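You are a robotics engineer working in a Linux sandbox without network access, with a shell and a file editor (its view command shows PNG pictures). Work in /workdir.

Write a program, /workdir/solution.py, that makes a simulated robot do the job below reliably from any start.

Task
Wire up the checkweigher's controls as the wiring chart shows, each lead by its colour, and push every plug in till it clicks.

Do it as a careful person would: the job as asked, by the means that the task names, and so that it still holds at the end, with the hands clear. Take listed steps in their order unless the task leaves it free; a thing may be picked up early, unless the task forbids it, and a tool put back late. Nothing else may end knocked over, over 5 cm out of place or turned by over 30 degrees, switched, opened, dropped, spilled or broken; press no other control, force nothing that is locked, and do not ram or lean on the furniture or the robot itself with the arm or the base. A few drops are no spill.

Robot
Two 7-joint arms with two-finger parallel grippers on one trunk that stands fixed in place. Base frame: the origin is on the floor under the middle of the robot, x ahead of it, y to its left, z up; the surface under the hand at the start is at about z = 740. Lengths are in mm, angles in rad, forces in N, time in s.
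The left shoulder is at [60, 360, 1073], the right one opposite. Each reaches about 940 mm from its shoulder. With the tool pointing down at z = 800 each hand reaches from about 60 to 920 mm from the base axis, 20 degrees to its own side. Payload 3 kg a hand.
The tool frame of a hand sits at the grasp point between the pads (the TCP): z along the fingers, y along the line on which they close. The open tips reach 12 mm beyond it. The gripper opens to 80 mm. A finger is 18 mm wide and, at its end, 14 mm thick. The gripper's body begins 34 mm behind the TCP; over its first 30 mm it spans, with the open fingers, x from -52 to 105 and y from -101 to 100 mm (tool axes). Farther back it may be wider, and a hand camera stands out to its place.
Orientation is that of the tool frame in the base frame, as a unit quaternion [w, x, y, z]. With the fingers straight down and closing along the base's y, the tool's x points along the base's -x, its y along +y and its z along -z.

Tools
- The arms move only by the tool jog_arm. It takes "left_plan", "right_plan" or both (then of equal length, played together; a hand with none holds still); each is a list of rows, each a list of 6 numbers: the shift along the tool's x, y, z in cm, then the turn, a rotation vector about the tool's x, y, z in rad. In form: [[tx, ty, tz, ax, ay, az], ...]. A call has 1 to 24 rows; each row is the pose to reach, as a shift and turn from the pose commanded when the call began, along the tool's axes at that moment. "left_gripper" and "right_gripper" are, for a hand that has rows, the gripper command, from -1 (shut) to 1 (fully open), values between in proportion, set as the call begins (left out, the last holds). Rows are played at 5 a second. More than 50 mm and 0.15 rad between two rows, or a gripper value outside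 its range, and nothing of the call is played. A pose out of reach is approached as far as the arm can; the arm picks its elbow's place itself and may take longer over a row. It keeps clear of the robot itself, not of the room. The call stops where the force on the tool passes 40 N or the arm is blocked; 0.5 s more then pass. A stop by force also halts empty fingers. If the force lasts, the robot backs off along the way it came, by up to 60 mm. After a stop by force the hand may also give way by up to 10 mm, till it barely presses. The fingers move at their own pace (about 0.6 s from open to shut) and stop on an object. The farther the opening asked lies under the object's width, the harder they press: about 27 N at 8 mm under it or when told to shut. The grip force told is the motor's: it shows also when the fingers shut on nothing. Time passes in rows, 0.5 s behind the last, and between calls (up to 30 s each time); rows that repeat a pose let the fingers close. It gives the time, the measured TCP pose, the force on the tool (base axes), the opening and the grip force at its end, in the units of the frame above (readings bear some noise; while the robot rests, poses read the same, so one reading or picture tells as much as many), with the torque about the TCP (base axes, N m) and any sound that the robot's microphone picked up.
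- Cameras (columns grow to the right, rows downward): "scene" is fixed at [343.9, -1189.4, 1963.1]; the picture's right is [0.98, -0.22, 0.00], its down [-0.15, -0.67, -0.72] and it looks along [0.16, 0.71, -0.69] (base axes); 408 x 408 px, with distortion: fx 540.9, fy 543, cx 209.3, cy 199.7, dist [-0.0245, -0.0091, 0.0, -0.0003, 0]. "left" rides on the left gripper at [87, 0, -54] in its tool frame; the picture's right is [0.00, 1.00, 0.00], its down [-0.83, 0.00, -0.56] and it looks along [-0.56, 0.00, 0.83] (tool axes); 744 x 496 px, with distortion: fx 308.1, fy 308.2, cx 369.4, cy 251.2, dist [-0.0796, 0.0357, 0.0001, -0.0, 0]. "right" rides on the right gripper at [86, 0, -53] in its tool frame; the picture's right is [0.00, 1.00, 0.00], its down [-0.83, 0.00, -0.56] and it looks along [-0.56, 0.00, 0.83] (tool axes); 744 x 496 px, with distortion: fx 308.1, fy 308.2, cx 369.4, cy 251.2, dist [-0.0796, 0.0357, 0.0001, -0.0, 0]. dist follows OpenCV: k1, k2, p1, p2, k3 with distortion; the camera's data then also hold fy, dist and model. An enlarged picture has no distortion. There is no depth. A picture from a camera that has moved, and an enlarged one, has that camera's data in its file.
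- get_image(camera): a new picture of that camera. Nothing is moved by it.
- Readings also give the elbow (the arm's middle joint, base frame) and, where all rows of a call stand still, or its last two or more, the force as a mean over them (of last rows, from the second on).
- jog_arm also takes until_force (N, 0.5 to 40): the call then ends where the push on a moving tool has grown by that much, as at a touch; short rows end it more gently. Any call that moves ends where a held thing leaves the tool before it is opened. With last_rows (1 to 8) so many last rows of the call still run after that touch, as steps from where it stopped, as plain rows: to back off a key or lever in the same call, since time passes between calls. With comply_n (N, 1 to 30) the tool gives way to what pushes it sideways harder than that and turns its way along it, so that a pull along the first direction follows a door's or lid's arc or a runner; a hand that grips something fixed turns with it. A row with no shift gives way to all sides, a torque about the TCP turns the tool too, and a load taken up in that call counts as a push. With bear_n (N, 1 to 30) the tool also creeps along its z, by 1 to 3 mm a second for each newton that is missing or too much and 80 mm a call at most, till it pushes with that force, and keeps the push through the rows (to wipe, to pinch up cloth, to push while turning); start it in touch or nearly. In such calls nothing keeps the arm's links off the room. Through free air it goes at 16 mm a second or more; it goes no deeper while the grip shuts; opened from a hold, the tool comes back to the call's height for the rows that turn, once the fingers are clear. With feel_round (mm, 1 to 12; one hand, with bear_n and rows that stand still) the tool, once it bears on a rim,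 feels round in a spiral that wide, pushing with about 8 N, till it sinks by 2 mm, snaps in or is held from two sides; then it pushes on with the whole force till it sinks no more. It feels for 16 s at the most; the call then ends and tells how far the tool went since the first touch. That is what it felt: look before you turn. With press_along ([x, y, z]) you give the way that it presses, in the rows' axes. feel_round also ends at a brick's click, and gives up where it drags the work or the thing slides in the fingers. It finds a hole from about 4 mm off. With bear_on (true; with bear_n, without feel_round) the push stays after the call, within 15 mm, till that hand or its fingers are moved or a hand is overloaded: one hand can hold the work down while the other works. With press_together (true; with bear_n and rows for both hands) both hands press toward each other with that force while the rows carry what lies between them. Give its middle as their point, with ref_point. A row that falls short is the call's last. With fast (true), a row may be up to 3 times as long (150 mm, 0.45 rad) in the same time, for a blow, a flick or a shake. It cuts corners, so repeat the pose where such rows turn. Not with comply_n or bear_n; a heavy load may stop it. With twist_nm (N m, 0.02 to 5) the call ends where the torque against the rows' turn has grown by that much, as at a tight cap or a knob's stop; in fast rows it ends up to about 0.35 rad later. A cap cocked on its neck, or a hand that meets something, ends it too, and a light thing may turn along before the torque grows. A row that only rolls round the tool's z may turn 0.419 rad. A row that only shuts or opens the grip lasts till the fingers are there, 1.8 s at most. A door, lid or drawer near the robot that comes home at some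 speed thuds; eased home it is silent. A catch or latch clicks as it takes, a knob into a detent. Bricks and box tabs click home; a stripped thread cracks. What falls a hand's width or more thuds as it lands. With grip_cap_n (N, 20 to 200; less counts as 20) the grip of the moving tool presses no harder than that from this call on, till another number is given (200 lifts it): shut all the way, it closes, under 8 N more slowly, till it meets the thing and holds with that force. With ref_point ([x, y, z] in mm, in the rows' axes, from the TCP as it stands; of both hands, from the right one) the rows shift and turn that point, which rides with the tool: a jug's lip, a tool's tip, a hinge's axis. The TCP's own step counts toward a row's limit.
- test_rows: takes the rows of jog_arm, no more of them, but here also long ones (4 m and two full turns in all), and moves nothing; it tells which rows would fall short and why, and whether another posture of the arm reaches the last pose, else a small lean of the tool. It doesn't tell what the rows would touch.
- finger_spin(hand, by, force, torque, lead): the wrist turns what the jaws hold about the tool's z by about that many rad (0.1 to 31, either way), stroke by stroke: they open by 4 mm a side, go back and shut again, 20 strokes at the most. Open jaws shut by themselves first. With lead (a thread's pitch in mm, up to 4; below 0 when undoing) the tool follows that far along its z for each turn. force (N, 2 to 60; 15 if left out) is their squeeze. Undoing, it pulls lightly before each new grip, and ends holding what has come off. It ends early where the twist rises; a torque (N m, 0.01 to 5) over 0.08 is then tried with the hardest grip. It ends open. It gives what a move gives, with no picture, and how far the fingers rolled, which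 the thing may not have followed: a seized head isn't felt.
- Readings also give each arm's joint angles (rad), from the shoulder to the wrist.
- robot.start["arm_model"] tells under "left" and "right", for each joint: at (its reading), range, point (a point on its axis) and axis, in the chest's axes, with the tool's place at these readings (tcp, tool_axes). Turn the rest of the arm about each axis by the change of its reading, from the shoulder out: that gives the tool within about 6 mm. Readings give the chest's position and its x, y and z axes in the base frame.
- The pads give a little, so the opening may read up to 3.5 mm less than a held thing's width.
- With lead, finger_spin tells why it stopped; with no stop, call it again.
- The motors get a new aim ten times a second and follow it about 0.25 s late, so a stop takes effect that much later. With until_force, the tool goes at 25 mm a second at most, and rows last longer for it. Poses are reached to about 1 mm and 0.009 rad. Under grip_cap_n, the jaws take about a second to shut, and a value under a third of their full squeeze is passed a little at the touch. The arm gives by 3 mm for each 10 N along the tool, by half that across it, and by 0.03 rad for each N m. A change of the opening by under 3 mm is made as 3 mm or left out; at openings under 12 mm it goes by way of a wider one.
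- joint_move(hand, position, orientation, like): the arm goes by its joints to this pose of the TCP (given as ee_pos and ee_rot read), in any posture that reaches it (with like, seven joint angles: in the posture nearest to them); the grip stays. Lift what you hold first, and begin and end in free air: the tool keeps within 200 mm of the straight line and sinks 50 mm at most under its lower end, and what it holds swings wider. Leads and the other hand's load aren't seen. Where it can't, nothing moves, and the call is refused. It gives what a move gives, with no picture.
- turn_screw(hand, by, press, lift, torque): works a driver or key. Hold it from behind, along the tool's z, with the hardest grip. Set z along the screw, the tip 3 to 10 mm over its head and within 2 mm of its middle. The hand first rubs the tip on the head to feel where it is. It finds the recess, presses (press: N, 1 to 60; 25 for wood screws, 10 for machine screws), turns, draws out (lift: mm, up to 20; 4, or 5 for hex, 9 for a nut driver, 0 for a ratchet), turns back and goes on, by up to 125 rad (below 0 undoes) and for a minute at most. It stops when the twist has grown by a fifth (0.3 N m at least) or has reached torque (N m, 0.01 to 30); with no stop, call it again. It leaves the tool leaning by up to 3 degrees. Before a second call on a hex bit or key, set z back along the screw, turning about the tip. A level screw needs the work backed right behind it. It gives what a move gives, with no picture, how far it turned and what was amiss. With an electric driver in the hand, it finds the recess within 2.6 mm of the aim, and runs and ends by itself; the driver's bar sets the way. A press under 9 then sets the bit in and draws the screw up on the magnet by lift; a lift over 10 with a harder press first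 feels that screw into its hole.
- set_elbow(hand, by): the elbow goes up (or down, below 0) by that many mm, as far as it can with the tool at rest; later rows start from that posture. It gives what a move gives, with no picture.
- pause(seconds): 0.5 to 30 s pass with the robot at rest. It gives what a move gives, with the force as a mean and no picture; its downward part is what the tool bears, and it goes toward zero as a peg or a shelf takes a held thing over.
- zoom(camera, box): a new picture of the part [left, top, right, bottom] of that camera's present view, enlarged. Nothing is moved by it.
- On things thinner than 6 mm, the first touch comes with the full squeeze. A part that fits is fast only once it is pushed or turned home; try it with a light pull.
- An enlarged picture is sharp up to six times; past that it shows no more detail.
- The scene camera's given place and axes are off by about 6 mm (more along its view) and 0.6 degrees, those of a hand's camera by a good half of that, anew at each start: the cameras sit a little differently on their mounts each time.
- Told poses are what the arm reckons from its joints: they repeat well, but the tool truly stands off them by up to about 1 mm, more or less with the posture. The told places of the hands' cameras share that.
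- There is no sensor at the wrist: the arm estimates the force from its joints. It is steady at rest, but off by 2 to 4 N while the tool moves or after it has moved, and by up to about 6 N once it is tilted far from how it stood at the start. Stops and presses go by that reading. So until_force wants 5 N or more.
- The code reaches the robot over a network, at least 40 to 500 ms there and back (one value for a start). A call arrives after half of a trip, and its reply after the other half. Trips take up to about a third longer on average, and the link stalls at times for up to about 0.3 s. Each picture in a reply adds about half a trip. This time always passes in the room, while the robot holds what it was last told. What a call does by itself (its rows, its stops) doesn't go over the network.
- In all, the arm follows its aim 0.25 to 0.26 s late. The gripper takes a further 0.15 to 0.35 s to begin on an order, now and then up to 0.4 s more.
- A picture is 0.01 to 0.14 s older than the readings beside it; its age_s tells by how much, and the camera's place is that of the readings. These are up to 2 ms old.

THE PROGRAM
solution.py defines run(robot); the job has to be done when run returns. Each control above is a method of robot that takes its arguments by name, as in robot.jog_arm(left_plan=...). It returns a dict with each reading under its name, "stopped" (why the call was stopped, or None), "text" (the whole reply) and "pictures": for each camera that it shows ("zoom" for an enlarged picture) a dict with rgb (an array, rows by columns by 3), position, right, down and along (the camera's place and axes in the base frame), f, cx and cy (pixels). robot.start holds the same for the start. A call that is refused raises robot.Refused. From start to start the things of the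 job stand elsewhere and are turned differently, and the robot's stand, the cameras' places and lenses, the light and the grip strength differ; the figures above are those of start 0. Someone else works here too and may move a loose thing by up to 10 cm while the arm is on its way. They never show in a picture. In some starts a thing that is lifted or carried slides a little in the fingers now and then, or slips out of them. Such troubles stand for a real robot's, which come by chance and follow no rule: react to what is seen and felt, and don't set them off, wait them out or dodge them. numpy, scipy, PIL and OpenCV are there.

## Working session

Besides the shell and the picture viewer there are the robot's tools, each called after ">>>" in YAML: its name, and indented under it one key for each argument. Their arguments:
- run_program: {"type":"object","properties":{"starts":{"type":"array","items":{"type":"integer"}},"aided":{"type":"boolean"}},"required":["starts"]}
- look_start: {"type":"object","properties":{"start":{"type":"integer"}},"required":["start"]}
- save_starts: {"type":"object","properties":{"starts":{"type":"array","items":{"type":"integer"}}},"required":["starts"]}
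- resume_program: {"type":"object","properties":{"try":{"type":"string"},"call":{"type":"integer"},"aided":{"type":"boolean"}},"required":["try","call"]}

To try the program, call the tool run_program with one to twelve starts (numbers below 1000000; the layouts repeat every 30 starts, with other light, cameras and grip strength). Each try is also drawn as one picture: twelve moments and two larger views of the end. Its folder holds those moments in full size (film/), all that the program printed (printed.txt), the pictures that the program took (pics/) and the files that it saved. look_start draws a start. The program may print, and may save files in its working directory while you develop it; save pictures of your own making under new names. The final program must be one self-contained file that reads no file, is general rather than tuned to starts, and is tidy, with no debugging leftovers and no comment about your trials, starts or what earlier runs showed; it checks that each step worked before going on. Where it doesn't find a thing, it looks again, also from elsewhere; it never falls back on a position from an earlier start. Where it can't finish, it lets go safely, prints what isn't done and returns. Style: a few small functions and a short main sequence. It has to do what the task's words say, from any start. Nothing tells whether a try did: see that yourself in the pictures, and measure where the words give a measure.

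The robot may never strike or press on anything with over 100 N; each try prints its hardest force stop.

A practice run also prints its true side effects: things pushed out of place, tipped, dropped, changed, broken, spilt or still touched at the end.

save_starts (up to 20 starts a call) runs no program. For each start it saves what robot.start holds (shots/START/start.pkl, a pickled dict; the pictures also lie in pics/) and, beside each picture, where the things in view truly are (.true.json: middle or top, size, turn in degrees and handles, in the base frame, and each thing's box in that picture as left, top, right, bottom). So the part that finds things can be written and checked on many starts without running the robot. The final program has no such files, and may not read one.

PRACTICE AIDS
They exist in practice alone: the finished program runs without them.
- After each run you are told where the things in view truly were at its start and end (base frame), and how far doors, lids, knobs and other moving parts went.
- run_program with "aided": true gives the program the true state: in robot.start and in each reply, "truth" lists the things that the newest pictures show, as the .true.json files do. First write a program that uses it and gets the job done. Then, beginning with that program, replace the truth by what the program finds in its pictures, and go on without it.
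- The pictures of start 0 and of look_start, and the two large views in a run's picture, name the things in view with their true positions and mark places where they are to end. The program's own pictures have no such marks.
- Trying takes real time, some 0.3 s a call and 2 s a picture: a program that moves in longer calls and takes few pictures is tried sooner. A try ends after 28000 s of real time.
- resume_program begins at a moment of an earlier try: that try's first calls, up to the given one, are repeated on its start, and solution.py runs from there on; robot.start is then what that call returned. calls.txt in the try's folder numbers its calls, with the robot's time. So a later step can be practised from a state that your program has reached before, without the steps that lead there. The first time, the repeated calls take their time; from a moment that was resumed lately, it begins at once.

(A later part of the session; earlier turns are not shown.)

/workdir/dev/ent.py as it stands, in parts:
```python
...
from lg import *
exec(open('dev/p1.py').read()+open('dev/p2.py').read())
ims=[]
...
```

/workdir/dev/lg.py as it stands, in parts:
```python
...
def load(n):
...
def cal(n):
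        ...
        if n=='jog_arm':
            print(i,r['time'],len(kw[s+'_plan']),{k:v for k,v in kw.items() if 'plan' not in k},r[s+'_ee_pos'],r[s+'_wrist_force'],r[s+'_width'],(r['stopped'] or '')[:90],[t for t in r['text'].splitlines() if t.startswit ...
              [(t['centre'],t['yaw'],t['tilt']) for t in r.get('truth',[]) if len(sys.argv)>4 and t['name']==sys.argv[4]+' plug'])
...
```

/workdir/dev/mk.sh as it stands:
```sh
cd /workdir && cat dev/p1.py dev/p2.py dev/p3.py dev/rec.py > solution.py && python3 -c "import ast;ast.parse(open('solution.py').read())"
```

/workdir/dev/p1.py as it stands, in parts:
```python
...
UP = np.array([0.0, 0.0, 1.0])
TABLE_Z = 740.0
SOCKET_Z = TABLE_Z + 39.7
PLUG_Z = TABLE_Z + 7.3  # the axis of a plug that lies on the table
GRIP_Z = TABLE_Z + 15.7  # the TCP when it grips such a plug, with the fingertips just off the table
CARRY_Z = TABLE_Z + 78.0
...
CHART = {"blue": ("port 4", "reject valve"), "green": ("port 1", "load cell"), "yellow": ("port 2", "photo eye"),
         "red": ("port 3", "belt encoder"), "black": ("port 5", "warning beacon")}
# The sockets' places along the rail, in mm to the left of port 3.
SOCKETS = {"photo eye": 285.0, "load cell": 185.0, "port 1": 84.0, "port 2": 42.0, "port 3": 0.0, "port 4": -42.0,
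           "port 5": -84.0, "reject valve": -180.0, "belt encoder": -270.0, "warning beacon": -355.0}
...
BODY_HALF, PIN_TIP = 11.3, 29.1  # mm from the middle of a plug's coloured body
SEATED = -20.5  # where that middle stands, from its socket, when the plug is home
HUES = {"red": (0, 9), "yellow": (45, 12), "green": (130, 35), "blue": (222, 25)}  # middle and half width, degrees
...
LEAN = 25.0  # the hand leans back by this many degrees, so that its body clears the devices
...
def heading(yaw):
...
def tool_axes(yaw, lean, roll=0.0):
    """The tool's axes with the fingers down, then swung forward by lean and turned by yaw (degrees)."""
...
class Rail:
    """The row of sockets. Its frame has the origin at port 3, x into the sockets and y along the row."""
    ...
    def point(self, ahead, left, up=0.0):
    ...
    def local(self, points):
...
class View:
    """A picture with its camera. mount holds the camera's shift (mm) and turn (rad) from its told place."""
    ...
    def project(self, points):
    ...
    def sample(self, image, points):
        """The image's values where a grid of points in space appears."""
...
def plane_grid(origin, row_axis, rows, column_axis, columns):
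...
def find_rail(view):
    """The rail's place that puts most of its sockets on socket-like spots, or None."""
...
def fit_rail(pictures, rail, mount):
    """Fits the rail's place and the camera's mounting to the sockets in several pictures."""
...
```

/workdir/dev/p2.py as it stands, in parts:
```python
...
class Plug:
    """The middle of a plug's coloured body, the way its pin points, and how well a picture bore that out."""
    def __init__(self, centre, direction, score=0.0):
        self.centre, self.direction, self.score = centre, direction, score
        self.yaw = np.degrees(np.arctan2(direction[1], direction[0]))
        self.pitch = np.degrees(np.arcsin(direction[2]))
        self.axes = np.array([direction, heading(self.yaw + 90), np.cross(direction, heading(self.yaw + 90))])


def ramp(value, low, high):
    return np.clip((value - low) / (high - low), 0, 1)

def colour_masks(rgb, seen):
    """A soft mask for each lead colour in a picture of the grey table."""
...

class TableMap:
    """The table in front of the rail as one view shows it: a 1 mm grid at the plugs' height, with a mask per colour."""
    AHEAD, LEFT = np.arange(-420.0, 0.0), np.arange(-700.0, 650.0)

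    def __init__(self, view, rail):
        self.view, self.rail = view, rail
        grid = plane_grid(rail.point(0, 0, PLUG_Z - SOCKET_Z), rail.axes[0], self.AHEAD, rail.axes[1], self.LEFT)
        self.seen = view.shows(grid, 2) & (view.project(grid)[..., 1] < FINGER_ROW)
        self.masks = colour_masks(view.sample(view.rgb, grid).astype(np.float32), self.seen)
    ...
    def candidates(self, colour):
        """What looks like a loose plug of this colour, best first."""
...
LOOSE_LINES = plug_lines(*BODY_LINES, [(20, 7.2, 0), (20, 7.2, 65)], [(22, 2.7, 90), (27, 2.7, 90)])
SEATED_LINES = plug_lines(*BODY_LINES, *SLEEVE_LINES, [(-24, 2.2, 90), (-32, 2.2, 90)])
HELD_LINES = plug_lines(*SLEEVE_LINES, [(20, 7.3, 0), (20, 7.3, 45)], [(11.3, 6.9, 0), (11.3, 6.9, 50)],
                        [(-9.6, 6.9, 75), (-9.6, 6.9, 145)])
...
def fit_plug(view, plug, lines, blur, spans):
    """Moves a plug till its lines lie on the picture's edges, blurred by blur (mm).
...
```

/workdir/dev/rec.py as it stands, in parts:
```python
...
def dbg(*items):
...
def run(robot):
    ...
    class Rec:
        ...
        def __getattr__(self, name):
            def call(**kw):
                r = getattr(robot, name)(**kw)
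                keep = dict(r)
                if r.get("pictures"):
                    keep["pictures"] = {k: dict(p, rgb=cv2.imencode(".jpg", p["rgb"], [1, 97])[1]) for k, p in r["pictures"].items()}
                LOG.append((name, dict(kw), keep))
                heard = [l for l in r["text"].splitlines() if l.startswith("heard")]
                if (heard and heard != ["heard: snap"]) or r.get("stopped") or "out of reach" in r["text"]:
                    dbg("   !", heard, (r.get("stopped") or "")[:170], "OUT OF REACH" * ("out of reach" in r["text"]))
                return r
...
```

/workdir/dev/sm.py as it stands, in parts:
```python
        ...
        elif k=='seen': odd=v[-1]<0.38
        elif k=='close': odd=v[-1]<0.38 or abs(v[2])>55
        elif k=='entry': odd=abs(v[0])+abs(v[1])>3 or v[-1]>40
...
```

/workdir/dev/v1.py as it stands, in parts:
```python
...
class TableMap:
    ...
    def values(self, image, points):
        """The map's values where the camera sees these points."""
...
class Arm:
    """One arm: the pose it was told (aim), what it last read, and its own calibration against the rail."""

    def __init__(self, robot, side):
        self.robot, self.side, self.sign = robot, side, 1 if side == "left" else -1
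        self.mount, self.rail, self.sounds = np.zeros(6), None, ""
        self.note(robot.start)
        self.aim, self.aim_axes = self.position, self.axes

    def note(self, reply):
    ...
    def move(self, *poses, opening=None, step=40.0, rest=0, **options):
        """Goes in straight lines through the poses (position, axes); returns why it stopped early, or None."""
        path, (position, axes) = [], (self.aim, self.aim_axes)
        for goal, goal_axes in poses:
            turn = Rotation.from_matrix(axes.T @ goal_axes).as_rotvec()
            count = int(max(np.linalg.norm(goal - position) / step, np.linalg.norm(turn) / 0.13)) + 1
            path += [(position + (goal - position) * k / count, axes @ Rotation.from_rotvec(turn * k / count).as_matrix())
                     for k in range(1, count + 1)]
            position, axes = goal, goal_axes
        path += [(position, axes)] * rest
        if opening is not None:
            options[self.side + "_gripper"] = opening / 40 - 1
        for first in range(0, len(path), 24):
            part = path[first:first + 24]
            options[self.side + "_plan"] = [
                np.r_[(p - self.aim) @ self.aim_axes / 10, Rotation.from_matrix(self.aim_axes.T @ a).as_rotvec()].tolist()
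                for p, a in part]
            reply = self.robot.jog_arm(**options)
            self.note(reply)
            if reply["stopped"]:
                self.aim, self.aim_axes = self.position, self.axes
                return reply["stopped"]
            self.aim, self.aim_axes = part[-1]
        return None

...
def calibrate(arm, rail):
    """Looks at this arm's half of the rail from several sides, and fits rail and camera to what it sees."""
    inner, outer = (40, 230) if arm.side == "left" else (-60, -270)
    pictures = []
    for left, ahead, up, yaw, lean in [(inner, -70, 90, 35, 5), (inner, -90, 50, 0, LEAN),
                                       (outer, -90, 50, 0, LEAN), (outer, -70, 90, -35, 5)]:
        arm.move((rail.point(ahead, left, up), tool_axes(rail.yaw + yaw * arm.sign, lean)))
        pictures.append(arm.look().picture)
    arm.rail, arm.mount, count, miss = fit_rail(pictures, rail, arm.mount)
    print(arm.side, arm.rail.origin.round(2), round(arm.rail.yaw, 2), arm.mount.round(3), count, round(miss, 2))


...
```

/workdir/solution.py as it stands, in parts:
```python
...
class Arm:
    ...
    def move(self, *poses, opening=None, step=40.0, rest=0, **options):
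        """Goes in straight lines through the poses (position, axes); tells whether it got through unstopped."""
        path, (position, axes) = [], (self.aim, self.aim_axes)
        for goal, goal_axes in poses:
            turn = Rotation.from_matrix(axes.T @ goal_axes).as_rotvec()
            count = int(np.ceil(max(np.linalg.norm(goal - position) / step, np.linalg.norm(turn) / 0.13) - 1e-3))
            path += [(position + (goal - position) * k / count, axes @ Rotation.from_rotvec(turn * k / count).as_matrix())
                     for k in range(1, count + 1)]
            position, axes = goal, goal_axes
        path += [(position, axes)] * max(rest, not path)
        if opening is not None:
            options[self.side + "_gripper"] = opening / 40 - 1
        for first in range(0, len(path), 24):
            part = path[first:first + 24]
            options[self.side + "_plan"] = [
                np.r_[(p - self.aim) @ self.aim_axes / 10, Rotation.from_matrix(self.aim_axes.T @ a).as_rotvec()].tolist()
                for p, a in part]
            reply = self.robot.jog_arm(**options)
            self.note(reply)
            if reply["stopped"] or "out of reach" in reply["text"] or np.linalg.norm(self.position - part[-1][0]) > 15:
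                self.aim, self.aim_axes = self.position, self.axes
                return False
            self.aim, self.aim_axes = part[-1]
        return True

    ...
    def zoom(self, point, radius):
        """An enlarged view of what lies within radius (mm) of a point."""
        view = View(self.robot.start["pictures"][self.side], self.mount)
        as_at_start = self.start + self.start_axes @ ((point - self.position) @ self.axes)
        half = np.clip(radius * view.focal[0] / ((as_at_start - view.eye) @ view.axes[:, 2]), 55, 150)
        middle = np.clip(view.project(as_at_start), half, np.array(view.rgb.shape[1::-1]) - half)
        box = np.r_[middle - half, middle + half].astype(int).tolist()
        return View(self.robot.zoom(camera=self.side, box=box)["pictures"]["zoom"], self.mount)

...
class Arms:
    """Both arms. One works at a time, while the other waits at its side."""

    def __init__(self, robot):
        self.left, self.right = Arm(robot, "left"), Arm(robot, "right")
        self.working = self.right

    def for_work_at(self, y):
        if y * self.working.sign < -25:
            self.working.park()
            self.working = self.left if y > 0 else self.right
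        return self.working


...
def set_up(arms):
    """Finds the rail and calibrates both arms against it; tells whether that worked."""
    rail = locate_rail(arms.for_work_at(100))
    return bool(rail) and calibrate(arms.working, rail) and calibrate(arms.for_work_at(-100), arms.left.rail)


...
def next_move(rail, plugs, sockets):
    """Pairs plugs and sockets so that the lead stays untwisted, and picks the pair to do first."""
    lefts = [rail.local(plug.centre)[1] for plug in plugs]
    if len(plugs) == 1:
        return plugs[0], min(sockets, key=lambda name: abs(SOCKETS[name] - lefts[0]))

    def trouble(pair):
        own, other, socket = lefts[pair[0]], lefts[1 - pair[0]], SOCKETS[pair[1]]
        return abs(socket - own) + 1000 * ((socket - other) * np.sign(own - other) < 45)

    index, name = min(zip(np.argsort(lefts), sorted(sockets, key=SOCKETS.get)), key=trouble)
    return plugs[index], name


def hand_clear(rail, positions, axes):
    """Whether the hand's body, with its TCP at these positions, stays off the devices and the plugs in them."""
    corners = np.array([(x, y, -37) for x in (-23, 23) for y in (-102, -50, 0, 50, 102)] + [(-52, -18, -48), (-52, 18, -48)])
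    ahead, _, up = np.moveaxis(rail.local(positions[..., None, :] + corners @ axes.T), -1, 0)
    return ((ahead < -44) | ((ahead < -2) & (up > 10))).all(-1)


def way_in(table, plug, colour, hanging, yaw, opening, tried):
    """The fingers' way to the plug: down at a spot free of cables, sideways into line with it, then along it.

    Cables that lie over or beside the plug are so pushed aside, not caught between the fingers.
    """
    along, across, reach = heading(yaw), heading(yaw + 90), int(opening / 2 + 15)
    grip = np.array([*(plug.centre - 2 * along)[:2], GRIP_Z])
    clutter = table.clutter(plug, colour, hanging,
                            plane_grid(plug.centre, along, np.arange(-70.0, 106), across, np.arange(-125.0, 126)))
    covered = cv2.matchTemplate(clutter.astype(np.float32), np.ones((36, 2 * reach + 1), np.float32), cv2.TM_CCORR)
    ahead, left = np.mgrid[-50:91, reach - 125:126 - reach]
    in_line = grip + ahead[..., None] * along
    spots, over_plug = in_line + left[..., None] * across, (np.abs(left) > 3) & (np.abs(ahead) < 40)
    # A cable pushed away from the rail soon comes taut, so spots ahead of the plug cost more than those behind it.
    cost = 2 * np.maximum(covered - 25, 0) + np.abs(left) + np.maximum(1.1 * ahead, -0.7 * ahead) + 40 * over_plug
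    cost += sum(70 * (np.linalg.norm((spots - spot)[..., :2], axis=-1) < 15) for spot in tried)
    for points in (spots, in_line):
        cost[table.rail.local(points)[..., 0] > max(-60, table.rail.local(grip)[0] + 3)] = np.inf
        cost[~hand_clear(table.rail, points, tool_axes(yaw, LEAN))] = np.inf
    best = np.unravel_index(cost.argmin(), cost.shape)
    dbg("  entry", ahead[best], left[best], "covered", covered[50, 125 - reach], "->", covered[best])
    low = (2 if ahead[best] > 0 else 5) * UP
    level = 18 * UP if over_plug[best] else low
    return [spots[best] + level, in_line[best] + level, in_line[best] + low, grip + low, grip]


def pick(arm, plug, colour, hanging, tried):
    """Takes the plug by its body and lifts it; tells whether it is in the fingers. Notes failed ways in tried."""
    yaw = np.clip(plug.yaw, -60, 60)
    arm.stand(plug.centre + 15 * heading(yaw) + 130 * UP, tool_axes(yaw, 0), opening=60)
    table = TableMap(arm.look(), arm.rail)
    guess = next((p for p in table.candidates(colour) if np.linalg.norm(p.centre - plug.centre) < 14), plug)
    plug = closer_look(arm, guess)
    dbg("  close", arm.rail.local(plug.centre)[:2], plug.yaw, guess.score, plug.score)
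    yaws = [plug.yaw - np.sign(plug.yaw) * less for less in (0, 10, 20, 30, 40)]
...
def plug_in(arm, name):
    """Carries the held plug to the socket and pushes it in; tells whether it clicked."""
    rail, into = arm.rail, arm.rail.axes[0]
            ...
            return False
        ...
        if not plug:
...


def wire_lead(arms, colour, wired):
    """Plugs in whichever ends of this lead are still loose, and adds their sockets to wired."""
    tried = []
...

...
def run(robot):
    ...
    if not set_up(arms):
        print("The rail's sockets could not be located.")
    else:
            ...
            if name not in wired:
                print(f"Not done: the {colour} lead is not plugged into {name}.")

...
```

```bash
cd /workdir; cat > dev/seat.py <<'E'
# history of the seated plugs' true poses
import sys; sys.path.insert(0,'dev')
from lg import *
RAILS={0:(760,30),1:(710,-20),2:(710,-20),3:(710,-70),4:(660,-20),5:(760,80),6:(660,80),7:(710,-70),8:(710,30),9:(710,30),10:(760,30),11:(660,-20),12:(660,-20),13:(710,-20),14:(710,-70),15:(710,30),16:(760,130),17:(760,80),18:(760,130),19:(760,80)}
S={"photo eye": 285.0, "load cell": 185.0, "port 1": 84.0, "port 2": 42.0, "port 3": 0.0, "port 4": -42.0,"port 5": -84.0, "reject valve": -180.0, "belt encoder": -270.0, "warning beacon": -355.0}
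for d in sorted(glob.glob(f'/workdir/runs/{int(sys.argv[1]):03d}_*'),key=lambda d:int(d.split('start')[-1])):
    s=int(d.split('start')[-1]); X,Y=RAILS[s%30]
    l=pickle.load(open(d+'/log.pkl','rb')); H={k:[] for k in S}
    for i,(n,kw,r) in enumerate(l):
        for t in r.get('truth',[]):
            if 'plug' in t['name']:
                for k,v in S.items():
                    c=np.array(t['centre'])-[X-15,Y+v,780]
                    if abs(c[0])<3 and abs(c[1])<4 and abs(c[2])<4:
                        e=(int(c[0]),int(t['yaw']+90),int(t['tilt']-90))
                        if not H[k] or H[k][-1][1]!=e: H[k].append((i,e))
    print('==',s,{k:len(h) for k,h in H.items() if not h} or '')
    for k,h in H.items():
        if h and (h[-1][1][0]<0 or max(map(abs,h[-1][1][1:]))>2): print('  ',k,' '.join(f'#{i}:{e[0]},{e[1]},{e[2]}' for i,e in h[-9:]))
E
python3 dev/seat.py 12
```

```text
== 1 
== 2 
== 3 
   load cell #83:0,0,2 #258:-1,0,2 #259:0,0,2 #260:0,0,3 #261:-1,0,2
== 4 
== 5 
== 7 
   load cell #104:0,0,1 #105:0,0,0 #138:0,-1,0 #139:-1,0,-2 #146:-1,-1,1 #147:-1,3,-2 #148:-1,4,0 #149:-1,4,1 #150:-1,4,-1
== 8 
== 9 
   port 5 #275:-1,-1,5 #276:-1,-1,4 #277:-1,0,4
== 10 
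   photo eye #124:0,0,2 #125:-1,0,2
   belt encoder #187:-1,1,4 #238:-1,0,4 #240:-1,0,3 #256:-1,-1,3 #257:0,0,4 #258:-1,0,5 #259:-1,0,4 #266:0,0,4 #267:-1,0,4
== 11 
   port 5 #274:-1,-2,5 #275:-1,-1,4 #281:-1,-2,4 #282:-1,-1,4 #283:-1,-2,4 #284:-1,-1,4 #291:-1,-2,3 #292:-1,-2,4 #293:-1,-1,3
   reject valve #205:-1,1,-1 #213:-1,1,2 #214:-1,2,3 #215:-1,3,4 #216:-1,2,4 #217:-1,3,3 #219:-1,2,3 #439:-1,2,2 #496:-1,1,2
   belt encoder #382:0,1,0 #519:0,0,0 #537:0,0,1 #538:-1,0,8 #540:-2,0,4 #582:-2,1,4 #583:0,1,3 #584:-1,1,4 #585:-1,0,3
```

```bash
cd /workdir; cp dev/p3.py dev/p3_v2.py; cp dev/p2.py dev/p2_v2.py
python3 - <<'E'
s=open('dev/p2.py').read()
s=s.replace('''class TableMap:''','''def colour_of(view, plug):
    """The colour of a plug's body."""
    spots = plane_grid(plug.centre, plug.axes[0], np.arange(-14.0, -6), plug.axes[1], np.arange(-3.0, 4))
    masks = colour_masks(view.rgb.astype(np.float32), np.ones(view.rgb.shape[:2], bool))
    shares = {colour: view.sample(masks[colour], spots).mean() for colour in HUES}
    return max(shares, key=shares.get) if max(shares.values()) > 0.5 else "black"


class TableMap:''')
open('dev/p2.py','w').write(s)
E
cat > dev/t8.py <<'E'
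# colour_of on logged held / seated zooms
import sys; sys.path.insert(0,'dev')
from lg import *
exec(open('dev/p1.py').read()+open('dev/p2.py').read())
def shares(view,plug):
    spots = plane_grid(plug.centre, plug.axes[0], np.arange(-14.0, -6), plug.axes[1], np.arange(-3.0, 4))
    masks = colour_masks(view.rgb.astype(np.float32), np.ones(view.rgb.shape[:2], bool))
    rgb=view.sample(view.rgb,spots).reshape(-1,3).mean(0)
    return {colour: round(float(view.sample(masks[colour], spots).mean()),2) for colour in HUES}, rgb.round()
for d in sorted(glob.glob(f'/workdir/runs/{int(sys.argv[1]):03d}_*'),key=lambda d:int(d.split('start')[-1])):
    n=sys.argv[1]+':'+d.split('start')[-1]; l=load(n); C=cal(n); col=None; own=[];other=[]
    for t in open(d+'/dbg.txt'):
        m=re.match(r'#\d+ (blue|green|yellow|red|black) ',t)
        if m: col=m[1]
        m=re.match(r'#(\d+) +(held|check) ?(.*?) \[(\S+) (\S+) (\S+)\] (\S+) (\S+)',t)
        if not m or float(m[8])<0.3: continue
        i=int(m[1]); side=l[i][1]['camera']; rail=Rail(*C[side][0]); v=View(l[i][2]['pictures']['zoom'],C[side][1]); off=np.array([float(x) for x in m.groups()[3:6]])
        if m[2]=='held': c=np.array(l[i-1][2][side+'_ee_pos'])+[2,0,-8.4]+off; want=col
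        else: c=rail.point(SEATED+off[0],SOCKETS[m[3]]+off[1]); want=[k for k in CHART if m[3] in CHART[k]][0]
        sh,rgb=shares(v,Plug(c,rail.axes[0]))
        o=max(x for k,x in sh.items() if k!=want)
        if o>0.15 or sh.get(want,1)<0.85: print(n,i,m[2],want,sh,rgb)
E
python3 dev/t8.py 12
```

```text
(no output)
```

```bash
cd /workdir; cat > dev/p3.py <<'E'


# ---------------------------------------------------------------- the arms

class Arm:
    """One arm: the pose it was told (aim), what it last read, and its own calibration against the rail."""

    def __init__(self, robot, side):
        self.robot, self.side, self.sign = robot, side, 1 if side == "left" else -1
        self.mount, self.rail, self.heard = np.zeros(6), None, ""
        self.note(robot.start)
        self.aim, self.aim_axes = self.start, self.start_axes = self.position, self.axes

    def note(self, reply):
        w, x, y, z = reply[self.side + "_ee_rot"]
        self.position, self.axes = np.array(reply[self.side + "_ee_pos"]), Rotation.from_quat([x, y, z, w]).as_matrix()
        self.width, self.force = reply[self.side + "_width"], np.array(reply[self.side + "_wrist_force"])
        self.heard += " ".join(line for line in reply["text"].splitlines() if line.startswith("heard"))

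    def move(self, *poses, opening=None, step=40.0, rest=0, **options):
        """Goes in straight lines through the poses (position, axes); tells whether it got through unstopped."""
        path, (position, axes) = [], (self.aim, self.aim_axes)
        for goal, goal_axes in poses:
            turn = Rotation.from_matrix(axes.T @ goal_axes).as_rotvec()
            count = int(np.ceil(max(np.linalg.norm(goal - position) / step, np.linalg.norm(turn) / 0.13) - 1e-3))
            path += [(position + (goal - position) * k / count, axes @ Rotation.from_rotvec(turn * k / count).as_matrix())
                     for k in range(1, count + 1)]
            position, axes = goal, goal_axes
        path += [(position, axes)] * max(rest, not path)
        if opening is not None:
            options[self.side + "_gripper"] = opening / 40 - 1
        for first in range(0, len(path), 24):
            part = path[first:first + 24]
            options[self.side + "_plan"] = [
                np.r_[(p - self.aim) @ self.aim_axes / 10, Rotation.from_matrix(self.aim_axes.T @ a).as_rotvec()].tolist()
                for p, a in part]
            reply = self.robot.jog_arm(**options)
            self.note(reply)
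            if reply["stopped"] or "out of reach" in reply["text"] or np.linalg.norm(self.position - part[-1][0]) > 15:
                self.aim, self.aim_axes = self.position, self.axes
                return False
            self.aim, self.aim_axes = part[-1]
        return True

    def shift(self, by, **options):
        return self.move((self.aim + by, self.aim_axes), **options)

    def rise_to(self, height, **options):
        return self.shift(max(height - self.aim[2], 0) * UP, **options)

    def travel(self, position, axes):
        """Brings the empty hand to rest at a pose in free air, by way of its parking place if the joints run out."""
        if not self.move((position, axes), opening=60, rest=3):
            self.park()
            self.move((position, axes), rest=3)

    def park(self):
        """Takes the hand back to its own side, and unwinds the wrist if that is at its limits."""
        place = np.array([480.0, 480.0 * self.sign, TABLE_Z + 280])
        if not (self.rise_to(TABLE_Z + 150) and self.move((place, tool_axes(0, 0)))):
            self.move((np.array([450.0, self.aim[1], TABLE_Z + 200]), tool_axes(0, LEAN)))
            self.note(self.robot.joint_move(hand=self.side, position=place.tolist(), orientation=[0, 0, 1, 0],
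                                            like=list(self.robot.start[self.side + "_joint angles"])))
            self.aim, self.aim_axes = self.position, self.axes

    def grip(self, opening):
        self.move(opening=opening, rest=2)

    def holds(self):
        return 12 < self.width < 15.5

    def let_go(self, opening=25):
        """Opens the fingers and draws them out along their own length, so that they hook no cable."""
        self.grip(opening)
        self.shift(-85 * self.aim_axes[:, 2], step=20)

    def look(self):
        return View(self.robot.get_image(camera=self.side)["pictures"][self.side], self.mount)

    def zoom(self, point, radius):
        """An enlarged view of what lies within radius (mm) of a point."""
        view = View(self.robot.start["pictures"][self.side], self.mount)
        as_at_start = self.start + self.start_axes @ ((point - self.position) @ self.axes)
        half = np.clip(radius * view.focal[0] / ((as_at_start - view.eye) @ view.axes[:, 2]), 55, 150)
        middle = np.clip(view.project(as_at_start), half, np.array(view.rgb.shape[1::-1]) - half)
        box = np.r_[middle - half, middle + half].astype(int).tolist()
        return View(self.robot.zoom(camera=self.side, box=box)["pictures"]["zoom"], self.mount)


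class Arms:
    """Both arms. One works at a time, while the other waits at its side."""

    def __init__(self, robot):
        self.left, self.right = Arm(robot, "left"), Arm(robot, "right")
        self.working = self.right

    def for_work_at(self, y):
        if y * self.working.sign < -25:
            self.working.park()
            self.working = self.left if y > 0 else self.right
        return self.working


def locate_rail(arm):
    for left, height in [(60, 170), (-60, 200), (200, 200), (60, 120)]:
        arm.travel(np.array([500.0, left, TABLE_Z + height]), tool_axes(0, 18))
        rail = find_rail(arm.look())
        if rail:
            return rail
    return None


def calibrate(arm, rail):
    """Looks at this arm's half of the rail from several sides, and fits rail and camera to what it sees."""
    inner, outer = (40, 230) if arm.side == "left" else (-60, -270)
    pictures = []
    for offset, allowed in ((0, 0.4), (-30, 1.0)):
        for left, ahead, up, yaw, lean in [(inner, -70, 90, 35, 5), (inner, -90, 50, 0, LEAN),
                                           (outer, -90, 50, 0, LEAN), (outer, -70, 90, -35, 5)]:
            arm.travel(rail.point(ahead, left + offset * arm.sign, up), tool_axes(rail.yaw + yaw * arm.sign, lean))
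            pictures.append(arm.look().picture)
        arm.rail, arm.mount, count, miss = fit_rail(pictures, rail, np.zeros(6))
        dbg("cal", arm.side, arm.rail.origin, arm.rail.yaw, arm.mount.round(3).tolist(), count, miss)
        if count >= 12 and miss < allowed:
            return True
    return False


def set_up(arms):
    """Finds the rail and calibrates both arms against it; tells whether that worked."""
    rail = locate_rail(arms.for_work_at(100))
    return bool(rail) and calibrate(arms.working, rail) and calibrate(arms.for_work_at(-100), arms.left.rail)


# ---------------------------------------------------------------- picking a plug up

def closer_look(arm, *guesses):
    """Fits the outline of a plug, either way round and starting from each guess, to an enlarged picture."""
    view = arm.zoom(guesses[0].centre, 42)
    return max((fit_plug(view, Plug(guess.centre, way * guess.direction), LOOSE_LINES, 0.4, [8, 8, 9, 0, 0])
                for guess in guesses for way in (1, -1)), key=lambda fitted: fitted.score)


def find_loose(arms, colour, sockets, failures):
    """Looks, from several places if need be, for a loose plug for each socket; failures make it more choosy."""
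    rail, found = arms.left.rail, []
    middle = np.mean([SOCKETS[name] for name in CHART[colour]])
    for ahead, left in [(-190, 0), (-130, 70), (-130, -70), (-260, 130), (-260, -130)]:
        arm = arms.for_work_at(rail.point(0, middle + left)[1])
        spot = arm.rail.point(ahead, middle + left, 150)
        arm.travel(np.array([max(spot[0], 440), *spot[1:]]), tool_axes(rail.yaw, 0))
        for guess in TableMap(arm.look(), arm.rail).candidates(colour)[:len(sockets) + 2]:
            if all(np.linalg.norm(guess.centre - other.centre) > 13 for other in found):
                plug = closer_look(arm, guess)
                dbg(" seen", colour, rail.local(plug.centre)[:2], plug.yaw, guess.score, plug.score)
                is_new = all(np.linalg.norm(plug.centre - other.centre) > 13 for other in found)
                if is_new and plug.score + 0.2 * guess.score > 0.43 + 0.01 * failures:
                    found.append(plug)
                if len(found) == len(sockets):
                    return found
    return found


def next_move(rail, plugs, sockets):
    """Pairs plugs and sockets so that the lead stays untwisted, and picks the pair to do first."""
    lefts = [rail.local(plug.centre)[1] for plug in plugs]
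    if len(plugs) == 1:
        return plugs[0], min(sockets, key=lambda name: abs(SOCKETS[name] - lefts[0]))

    def trouble(pair):
        own, other, socket = lefts[pair[0]], lefts[1 - pair[0]], SOCKETS[pair[1]]
        return abs(socket - own) + 1000 * ((socket - other) * np.sign(own - other) < 45)

    index, name = min(zip(np.argsort(lefts), sorted(sockets, key=SOCKETS.get)), key=trouble)
    return plugs[index], name


def hand_clear(rail, positions, axes):
    """Whether the hand's body, with its TCP at these positions, stays off the devices and the plugs in them."""
    corners = np.array([(x, y, -37) for x in (-23, 23) for y in (-102, -50, 0, 50, 102)] + [(-52, -18, -48), (-52, 18, -48)])
    ahead, _, up = np.moveaxis(rail.local(positions[..., None, :] + corners @ axes.T), -1, 0)
    return ((ahead < -44) | ((ahead < -2) & (up > 10))).all(-1)


def way_in(table, plug, colour, hanging, yaw, opening, tried):
    """The fingers' way to the plug: down at a spot free of cables, sideways into line with it, then along it.

    Cables that lie over or beside the plug are so pushed aside, not caught between the fingers.
    """
    along, across, reach = heading(yaw), heading(yaw + 90), int(opening / 2 + 15)
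    grip = np.array([*(plug.centre - 2 * along)[:2], GRIP_Z])
    clutter = table.clutter(plug, colour, hanging,
                            plane_grid(plug.centre, along, np.arange(-70.0, 106), across, np.arange(-125.0, 126)))
    covered = cv2.matchTemplate(clutter.astype(np.float32), np.ones((36, 2 * reach + 1), np.float32), cv2.TM_CCORR)
    ahead, left = np.mgrid[-50:91, reach - 125:126 - reach]
    in_line = grip + ahead[..., None] * along
    spots = in_line + left[..., None] * across
    # A cable pushed away from the rail soon comes taut, so spots ahead of the plug cost more than those behind it.
    cost = 2 * np.maximum(covered - 25, 0) + np.abs(left) + np.maximum(1.1 * ahead, -0.7 * ahead)
    # Stepping over the plug or its own cable sweeps only what hangs high, as cables do close to the rail.
    steps_over = (np.abs(left) > np.where(ahead < -25, 8, 3)) & (ahead < 40)
    cost += steps_over * (30 + 1.5 * np.maximum(-105 - table.rail.local(spots)[..., 0], 0) + np.maximum(-ahead, 0))
    cost += sum(70 * (np.linalg.norm((spots - spot)[..., :2], axis=-1) < 15) for spot in tried)
    for points in (spots, in_line):
        cost[table.rail.local(points)[..., 0] > max(-60, table.rail.local(grip)[0] + 3)] = np.inf
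        cost[~hand_clear(table.rail, points, tool_axes(yaw, LEAN))] = np.inf
    best = np.unravel_index(cost.argmin(), cost.shape)
    dbg("  entry", ahead[best], left[best], "covered", covered[50, 125 - reach], "->", covered[best])
    low = (2 if ahead[best] > 0 else 5) * UP
    level = 17 * UP if steps_over[best] else low
    return [spots[best] + level, in_line[best] + level, in_line[best] + low, grip + low, grip]


def pick(arm, plug, colour, hanging, tried):
    """Takes the plug by its body and lifts it; tells whether it is in the fingers. Notes failed ways in tried."""
    yaw, aside = np.clip(plug.yaw, -60, 60), (0, 25, -25)[len(tried) % 3]
    arm.travel(plug.centre + 15 * heading(yaw) + aside * heading(yaw + 90) + 130 * UP, tool_axes(yaw, 0))
    table = TableMap(arm.look(), arm.rail)
    plug = closer_look(arm, plug, *[p for p in table.candidates(colour) if np.linalg.norm(p.centre - plug.centre) < 14])
    dbg("  close", arm.rail.local(plug.centre)[:2], plug.yaw, plug.score)
    yaws = [plug.yaw - np.sign(plug.yaw) * less for less in (0, 10, 20, 30, 40)]
    yaws = [y for y in yaws if abs(y) < 80 and hand_clear(arm.rail, plug.centre + (GRIP_Z - PLUG_Z) * UP, tool_axes(y, LEAN))]
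    if plug.score < 0.28 or not yaws:
        tried.append(plug.centre)
        return False
    axes, opening = tool_axes(yaws[0], LEAN), 23 + 0.55 * abs(yaws[0] - plug.yaw)
    way = way_in(table, plug, colour, hanging, yaws[0], opening, tried)
    arm.move(*[(np.array([*way[0][:2], z]), axes) for z in (TABLE_Z + 100, TABLE_Z + 45)], opening=opening, step=25)
    if arm.move(*[(point, axes) for point in way[:-1]], step=4, until_force=7):
        arm.move((way[-1], axes), step=2, until_force=7)
    if np.linalg.norm((arm.position - way[-1])[:2]) < 5 and arm.position[2] < GRIP_Z + 11:
        arm.grip(0)
    dbg("  grasp", arm.position - way[-1], arm.width, arm.force)
    if not arm.holds():
        tried.append(way[0])
        arm.let_go(opening)
        return False
    # Out the same way but further back, which draws the plug's nose from under any cable before it is lifted.
    low, back = arm.aim[2] + 4, -22 * heading(yaws[0])
    arm.move(*[(np.array([*point[:2], z]), axes) for point, z in
               [(way[-1], low), (way[1] + back, low), (way[0] + back, low), (way[0] + back, low + 16)]], step=8)
    arm.rise_to(CARRY_Z, step=15)
    return True


def put_down(arm, spot, socket):
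    """Lays a held plug on the table near spot, a little towards its socket, and lets go."""
    if arm.width > 3:
        ahead, left, _ = arm.rail.local(spot)
        place = arm.rail.point(np.clip(ahead, -170, -95), left + np.clip(SOCKETS[socket] - left, -15, 15), -SOCKET_Z)
        axes = tool_axes(arm.rail.yaw, LEAN)
        arm.rise_to(CARRY_Z, step=15)
        arm.move((place + CARRY_Z * UP, axes), (place + (GRIP_Z + 22) * UP, axes), step=15)
        arm.move((place + (GRIP_Z + 1) * UP, axes), step=3, until_force=7)
    arm.let_go()


# ---------------------------------------------------------------- plugging in

def held_plug(arm, colour):
    """The plug in the fingers as the hand's camera sees it, or None if it is the wrong one or sits too badly."""
    expected = Plug(arm.position + 2 * arm.rail.axes[0] - (GRIP_Z - PLUG_Z) * UP, arm.rail.axes[0])
    view = arm.zoom(expected.centre, 22)
    plug = fit_plug(view, expected, HELD_LINES, 0.16, [7, 3, 0, 8, 8])
    ahead, _, up = expected.axes @ (plug.centre - expected.centre)
    dbg("  held", expected.axes @ (plug.centre - expected.centre), plug.pitch, plug.score, arm.width, colour_of(view, plug))
    sits_well = plug.score > 0.3 and abs(ahead) < 6.5 and -3 < up < 6 and abs(plug.pitch) < 8
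    return plug if sits_well and colour_of(view, plug) == colour else None


def leave_seated(arm):
    """Takes the push off a seated plug and lets go of it."""
    into = arm.rail.axes[0]
    arm.shift(((arm.position - arm.aim) @ into + 1) * into, step=5)
    arm.let_go()


def plug_in(arm, colour, name):
    """Carries the held plug to the socket and pushes it in; tells whether it clicked."""
    rail, into = arm.rail, arm.rail.axes[0]
    before = (rail.point(-56, SOCKETS[name], CARRY_Z - SOCKET_Z), tool_axes(rail.yaw, LEAN))
    for up in (0, 0, 1.5, -1.5):
        plug = arm.move(before, step=20, rest=3) and arm.holds() and held_plug(arm, colour)
        if not plug:
            return False
        tip = (plug.centre + PIN_TIP * plug.direction - arm.position) @ arm.axes
        axes, mouth = tool_axes(rail.yaw, LEAN - plug.pitch), rail.point(0, SOCKETS[name], up)
        if not arm.move(*[(mouth - back * into - axes @ tip, axes) for back in (16, 5)], step=10, rest=2):
            return False
        arm.shift(mouth - 3.5 * into - (arm.position + arm.axes @ tip), step=3)
        arm.heard = ""
        dbg("  before", rail.local(arm.position + arm.axes @ tip) - [0, SOCKETS[name], 0], arm.force)
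        for depth in (20, 4, 4):
            unstopped = arm.shift(depth * into, step=3, rest=1)
            dbg("  push", rail.local(arm.position + arm.axes @ tip) - [0, SOCKETS[name], 0], arm.force, arm.width, arm.heard)
            if "snap" in arm.heard:
                leave_seated(arm)
                return True
            if not unstopped or arm.force @ into < -28:
                break
        arm.move((mouth - 16 * into - axes @ tip, axes), step=6)
    return False


def wire_lead(arms, colour, wired):
    """Plugs in whichever ends of this lead are still loose, and adds their sockets to wired."""
    tried = []
    for _ in range(8):
        sockets = [name for name in CHART[colour] if name not in wired]
        plugs = sockets and find_loose(arms, colour, sockets, len(tried))
        if not plugs:
            return
        plug, socket = next_move(arms.left.rail, plugs, sockets)
        arm = arms.for_work_at((plug.centre[1] + arms.left.rail.socket(socket)[1]) / 2)
        dbg(colour, socket, arm.side)
        if pick(arm, plug, colour, {COLOURS[name] for name in wired}, tried):
            spot = arm.aim
            if plug_in(arm, colour, socket):
                wired.add(socket)
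                tried.clear()
            else:
                put_down(arm, spot, socket)


# ---------------------------------------------------------------- checking

def seated_plug(arm, name):
    """The plug in this socket as seen from above, or None if there is none of the right colour."""
    rail = arm.rail
    expected = Plug(rail.point(SEATED - 1, SOCKETS[name]), rail.axes[0])
    for ahead, left, up in [(-30, 0, 105), (-50, 25 * arm.sign, 90)]:
        arm.travel(rail.point(ahead, SOCKETS[name] + left, up), tool_axes(rail.yaw, 0))
        view = arm.zoom(expected.centre, 36)
        plug = fit_plug(view, expected, SEATED_LINES, 0.3, [8, 4, 5, 0, 0])
        dbg(" check", name, rail.local(plug.centre) - [SEATED, SOCKETS[name], 0], plug.yaw, plug.score, colour_of(view, plug))
        if plug.score > 0.285 and colour_of(view, plug) == COLOURS[name]:
            return plug
    return None


def push_home(arm, plug):
    """Takes a plug that stands in a socket by its body and pushes it in; tells whether the fingers found it."""
    into, axes = arm.rail.axes[0], tool_axes(arm.rail.yaw, LEAN)
    grip = plug.centre - 3 * into + (GRIP_Z - PLUG_Z) * UP
    arm.move((grip + 55 * UP - 8 * into, axes), (grip + 22 * UP, axes), opening=25, step=20)
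    if arm.move((grip, axes), step=4, until_force=8):
        arm.grip(0)
    found = arm.holds()
    if found:
        arm.shift((SEATED - arm.rail.local(plug.centre)[0] + 7) * into, step=3, rest=1)
    leave_seated(arm)
    return found


def is_home(arms, name, clicked):
    """Looks whether the socket's plug is fully in; one that stands out, or wasn't heard to click, is pushed again."""
    arm = arms.for_work_at(arms.left.rail.socket(name)[1])

    def within(plug, gap):
        return bool(plug) and arm.rail.local(plug.centre)[0] > SEATED - gap

    plug = seated_plug(arm, name)
    if clicked and within(plug, 1.2):
        return True
    return bool(plug) and push_home(arm, plug) and within(seated_plug(arm, name), 2.8)


def wire_all(arms, wired):
    """Wires every lead, then checks every socket, and goes over it again while one is amiss."""
    for _ in range(3):
        for colour in CHART:
            wire_lead(arms, colour, wired)
        for name in sorted(SOCKETS, key=SOCKETS.get):
            if is_home(arms, name, name in wired):
                wired.add(name)
            else:
                wired.discard(name)
        if len(wired) == len(SOCKETS):
            return


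def run(robot):
    arms, wired = Arms(robot), set()
    try:
        if set_up(arms):
            wire_all(arms, wired)
        else:
            print("The rail's sockets could not be located.")
        arms.working.park()
    except robot.Refused as refusal:
        print("The robot refused a move:", refusal)
        arms.working.let_go()
    for name, colour in COLOURS.items():
        if name not in wired:
            print(f"Not done: the {colour} lead is not plugged into {name}.")
E
python3 - <<'E'
s=open('/workdir/dev/p1.py').read()
s=s.replace('''# The sockets' places along''','''COLOURS = {name: colour for colour, names in CHART.items() for name in names}
# The sockets' places along''')
open('/workdir/dev/p1.py','w').write(s)
s=open('/workdir/dev/sm.py').read()
s=s.replace("elif k=='close': odd=v[-1]<0.38 or abs(v[2])>55","elif k=='close': odd=v[-1]<0.38 or abs(v[2])>55")
open('/workdir/dev/sm.py','w').write(s)
E
sh dev/mk.sh
grep -h " seen " runs/012_start*/dbg.txt | awk '{g=$(NF-1); s=$NF; t=s+0.2*g; if (t<0.52) print t, $0}' | sort -n | tail -40
```

```text
0.282 #327  seen yellow [-25.5 18.9] 158.06 0.26 0.23
0.294 #286  seen yellow [-24.6 30.7] 171.49 0.32 0.23
0.3 #330  seen yellow [-26.5 38.6] 163.50 0.30 0.24
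0.31 #324  seen yellow [-27.1 31.3] 159.30 0.35 0.24
0.312 #194  seen red [-26.1 23.9] -177.78 0.26 0.26
0.316 #281  seen yellow [-26.8 31.3] 159.34 0.33 0.25
0.342 #303  seen black [-50.1 -365.0] 146.68 0.26 0.29
0.382 #325  seen black [-132.8 -223.8] -32.19 0.26 0.33
0.392 #344  seen black [-172.0 -76.2] 18.39 0.26 0.34
0.404 #226  seen black [-130.7 -236.8] 21.47 0.42 0.32
0.422 #363  seen black [-185.6 -77.1] 21.74 0.26 0.37
0.438 #398  seen black [-145.5 -200.6] -30.75 0.29 0.38
0.47 #195  seen red [-139.3 -162.2] -25.75 0.25 0.42
0.486 #227  seen black [-108.6 -228.9] 22.11 0.38 0.41
0.504 #339  seen black [-58.6 -260.7] -42.68 0.47 0.41
0.516 #356  seen black [-75.3 -251.5] -32.63 0.58 0.40
0.516 #369  seen black [-73.0 -253.2] -32.81 0.58 0.40
```

```bash
cd /workdir; python3 - <<'E'
s=open('dev/p3.py').read()
s=s.replace("self.move((position, axes), opening=60, rest=3)","self.move((position, axes), opening=80, rest=3)")
s=s.replace('''            if all(np.linalg.norm(guess.centre - other.centre) > 13 for other in found):
                plug = closer_look(arm, guess)
                dbg(" seen", colour, rail.local(plug.centre)[:2], plug.yaw, guess.score, plug.score)
                is_new = all(np.linalg.norm(plug.centre - other.centre) > 13 for other in found)
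                if is_new and plug.score + 0.2 * guess.score > 0.43 + 0.01 * failures:
                    found.append(plug)
''','''            if not guess.overlaps(found):
                plug = closer_look(arm, guess)
                dbg(" seen", colour, rail.local(plug.centre)[:2], plug.yaw, guess.score, plug.score)
                if not plug.overlaps(found) and plug.score + 0.2 * guess.score > 0.43 + 0.01 * failures:
                    found.append(plug)
''')
open('dev/p3.py','w').write(s)
s=open('dev/p2.py').read()
s=s.replace('''np.cross(direction, heading(self.yaw + 90))])
''','''np.cross(direction, heading(self.yaw + 90))])

    def overlaps(self, others):
        return any((np.abs(other.axes[:2] @ (self.centre - other.centre)) < [35, 10]).all() for other in others)
''')
open('dev/p2.py','w').write(s)
E
cat dev/p1.py dev/p2.py dev/p3.py > /tmp/t.py; cat >> /tmp/t.py <<'E'

def run(robot):
    arm = Arm(robot, "right") if "pictures" in robot.start else None
    def show(t, r): print(t, r["time"], r["right_ee_pos"], r["right_joint angles"], r["stopped"], "out of reach" in r["text"])
    class Rec:
        start = dict(robot.start); Refused = robot.Refused
        def __getattr__(self, name):
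            def call(**kw):
                r = getattr(robot, name)(**kw); show(name, r); return r
            return call
    rec = Rec(); rec.start["right_joint angles"] = [0.03054, -0.15499, 0.05952, 2.16229, 0.0103, 1.13394, 0.08552]
    arm = Arm(rec, "right")
    arm.travel(np.array([630., -375, 885]), tool_axes(0, 0))
    arm.travel(np.array([630., -104, 885]), tool_axes(0, 0))
E
cp /tmp/t.py solution.py
```

```text
(no output)
```

>>> resume_program:
  try: "012_start4"
  call: 256
  aided: true

```text
start 4: the program ran to its end; ended at 410 s after 6 calls; force stops 0; side effects: none; picture: runs/013_start4/film.png
truly, at the start (base frame, mm): green lead middle [415.0, 108.0, 743.0]; green plug middle [540.0, 150.0, 747.0], turned -90.0 degrees; green plug middle [540.0, 66.0, 747.0], turned -90.0 degrees; yellow lead middle [438.0, 239.0, 743.0]; yellow plug middle [555.0, 298.0, 747.0], turned -82.0 degrees; yellow plug middle [567.0, 215.0, 747.0], turned -82.0 degrees; red lead middle [396.0, -124.0, 744.0]; red plug middle [507.0, -54.0, 747.0], turned -75.0 degrees; red plug middle [528.0, -135.0, 747.0], turned -75.0 degrees; blue lead middle [451.0, -46.0, 743.0]; blue plug middle [574.0, 10.0, 747.0], turned -84.0 degrees; blue plug middle [574.0, -75.0, 747.0], turned -81.0 degrees; black lead middle [430.0, -380.0, 743.0]; black plug middle [535.0, -301.0, 747.0], turned -72.0 degrees; black plug middle [561.0, -380.0, 747.0], turned -72.0 degrees; wiring chart middle [884.0, 57.0, 873.0], turned -92.0 degrees
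truly, at the end (base frame, mm): green lead middle [523.0, 111.0, 758.0]; green plug middle [645.0, 165.0, 779.0], turned -90.0 degrees; green plug middle [645.0, 64.0, 780.0], turned -90.0 degrees; yellow lead middle [534.0, 144.0, 762.0]; yellow plug middle [645.0, 265.0, 779.0], turned -90.0 degrees; yellow plug middle [645.0, 22.0, 779.0], turned -90.0 degrees; red lead middle [541.0, -155.0, 759.0]; red plug middle [645.0, -20.0, 780.0], turned -90.0 degrees; red plug middle [645.0, -290.0, 780.0], turned -90.0 degrees; blue lead middle [524.0, -133.0, 759.0]; blue plug middle [645.0, -62.0, 780.0], turned -90.0 degrees; blue plug middle [645.0, -200.0, 780.0], turned -90.0 degrees; black lead middle [541.0, -240.0, 763.0]; black plug middle [645.0, -104.0, 780.0], turned -90.0 degrees; wiring chart middle [884.0, 57.0, 873.0], turned -92.0 degrees
jog_arm 398.1 [628.8, -171.9, 852.4] [0.353, 0.714, 0.056, 1.562, 2.85, -0.565, -2.531] None True
jog_arm 398.9 [627.9, -173.6, 860.5] [0.347, 0.695, 0.061, 1.573, 2.847, -0.572, -2.531] None True
jog_arm 400.5 [450.6, -173.2, 939.3] [0.611, 0.098, 0.091, 2.353, 2.426, -0.443, -1.831] None False
joint_move 404.7 [479.7, -480.0, 1019.4] [-0.209, -0.269, -0.068, 2.508, -0.021, 0.901, -0.262] None False
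jog_arm 407.1 [630.0, -375.0, 884.5] [-0.07, 0.335, 0.044, 2.145, -0.023, 0.663, -0.009] None False
jog_arm 409.7 [629.1, -104.3, 884.4] [0.286, 0.471, 0.143, 1.93, -0.093, 0.749, 0.483] None False
```

```bash
cd /workdir; sh dev/mk.sh
```

```text
(no output)
```

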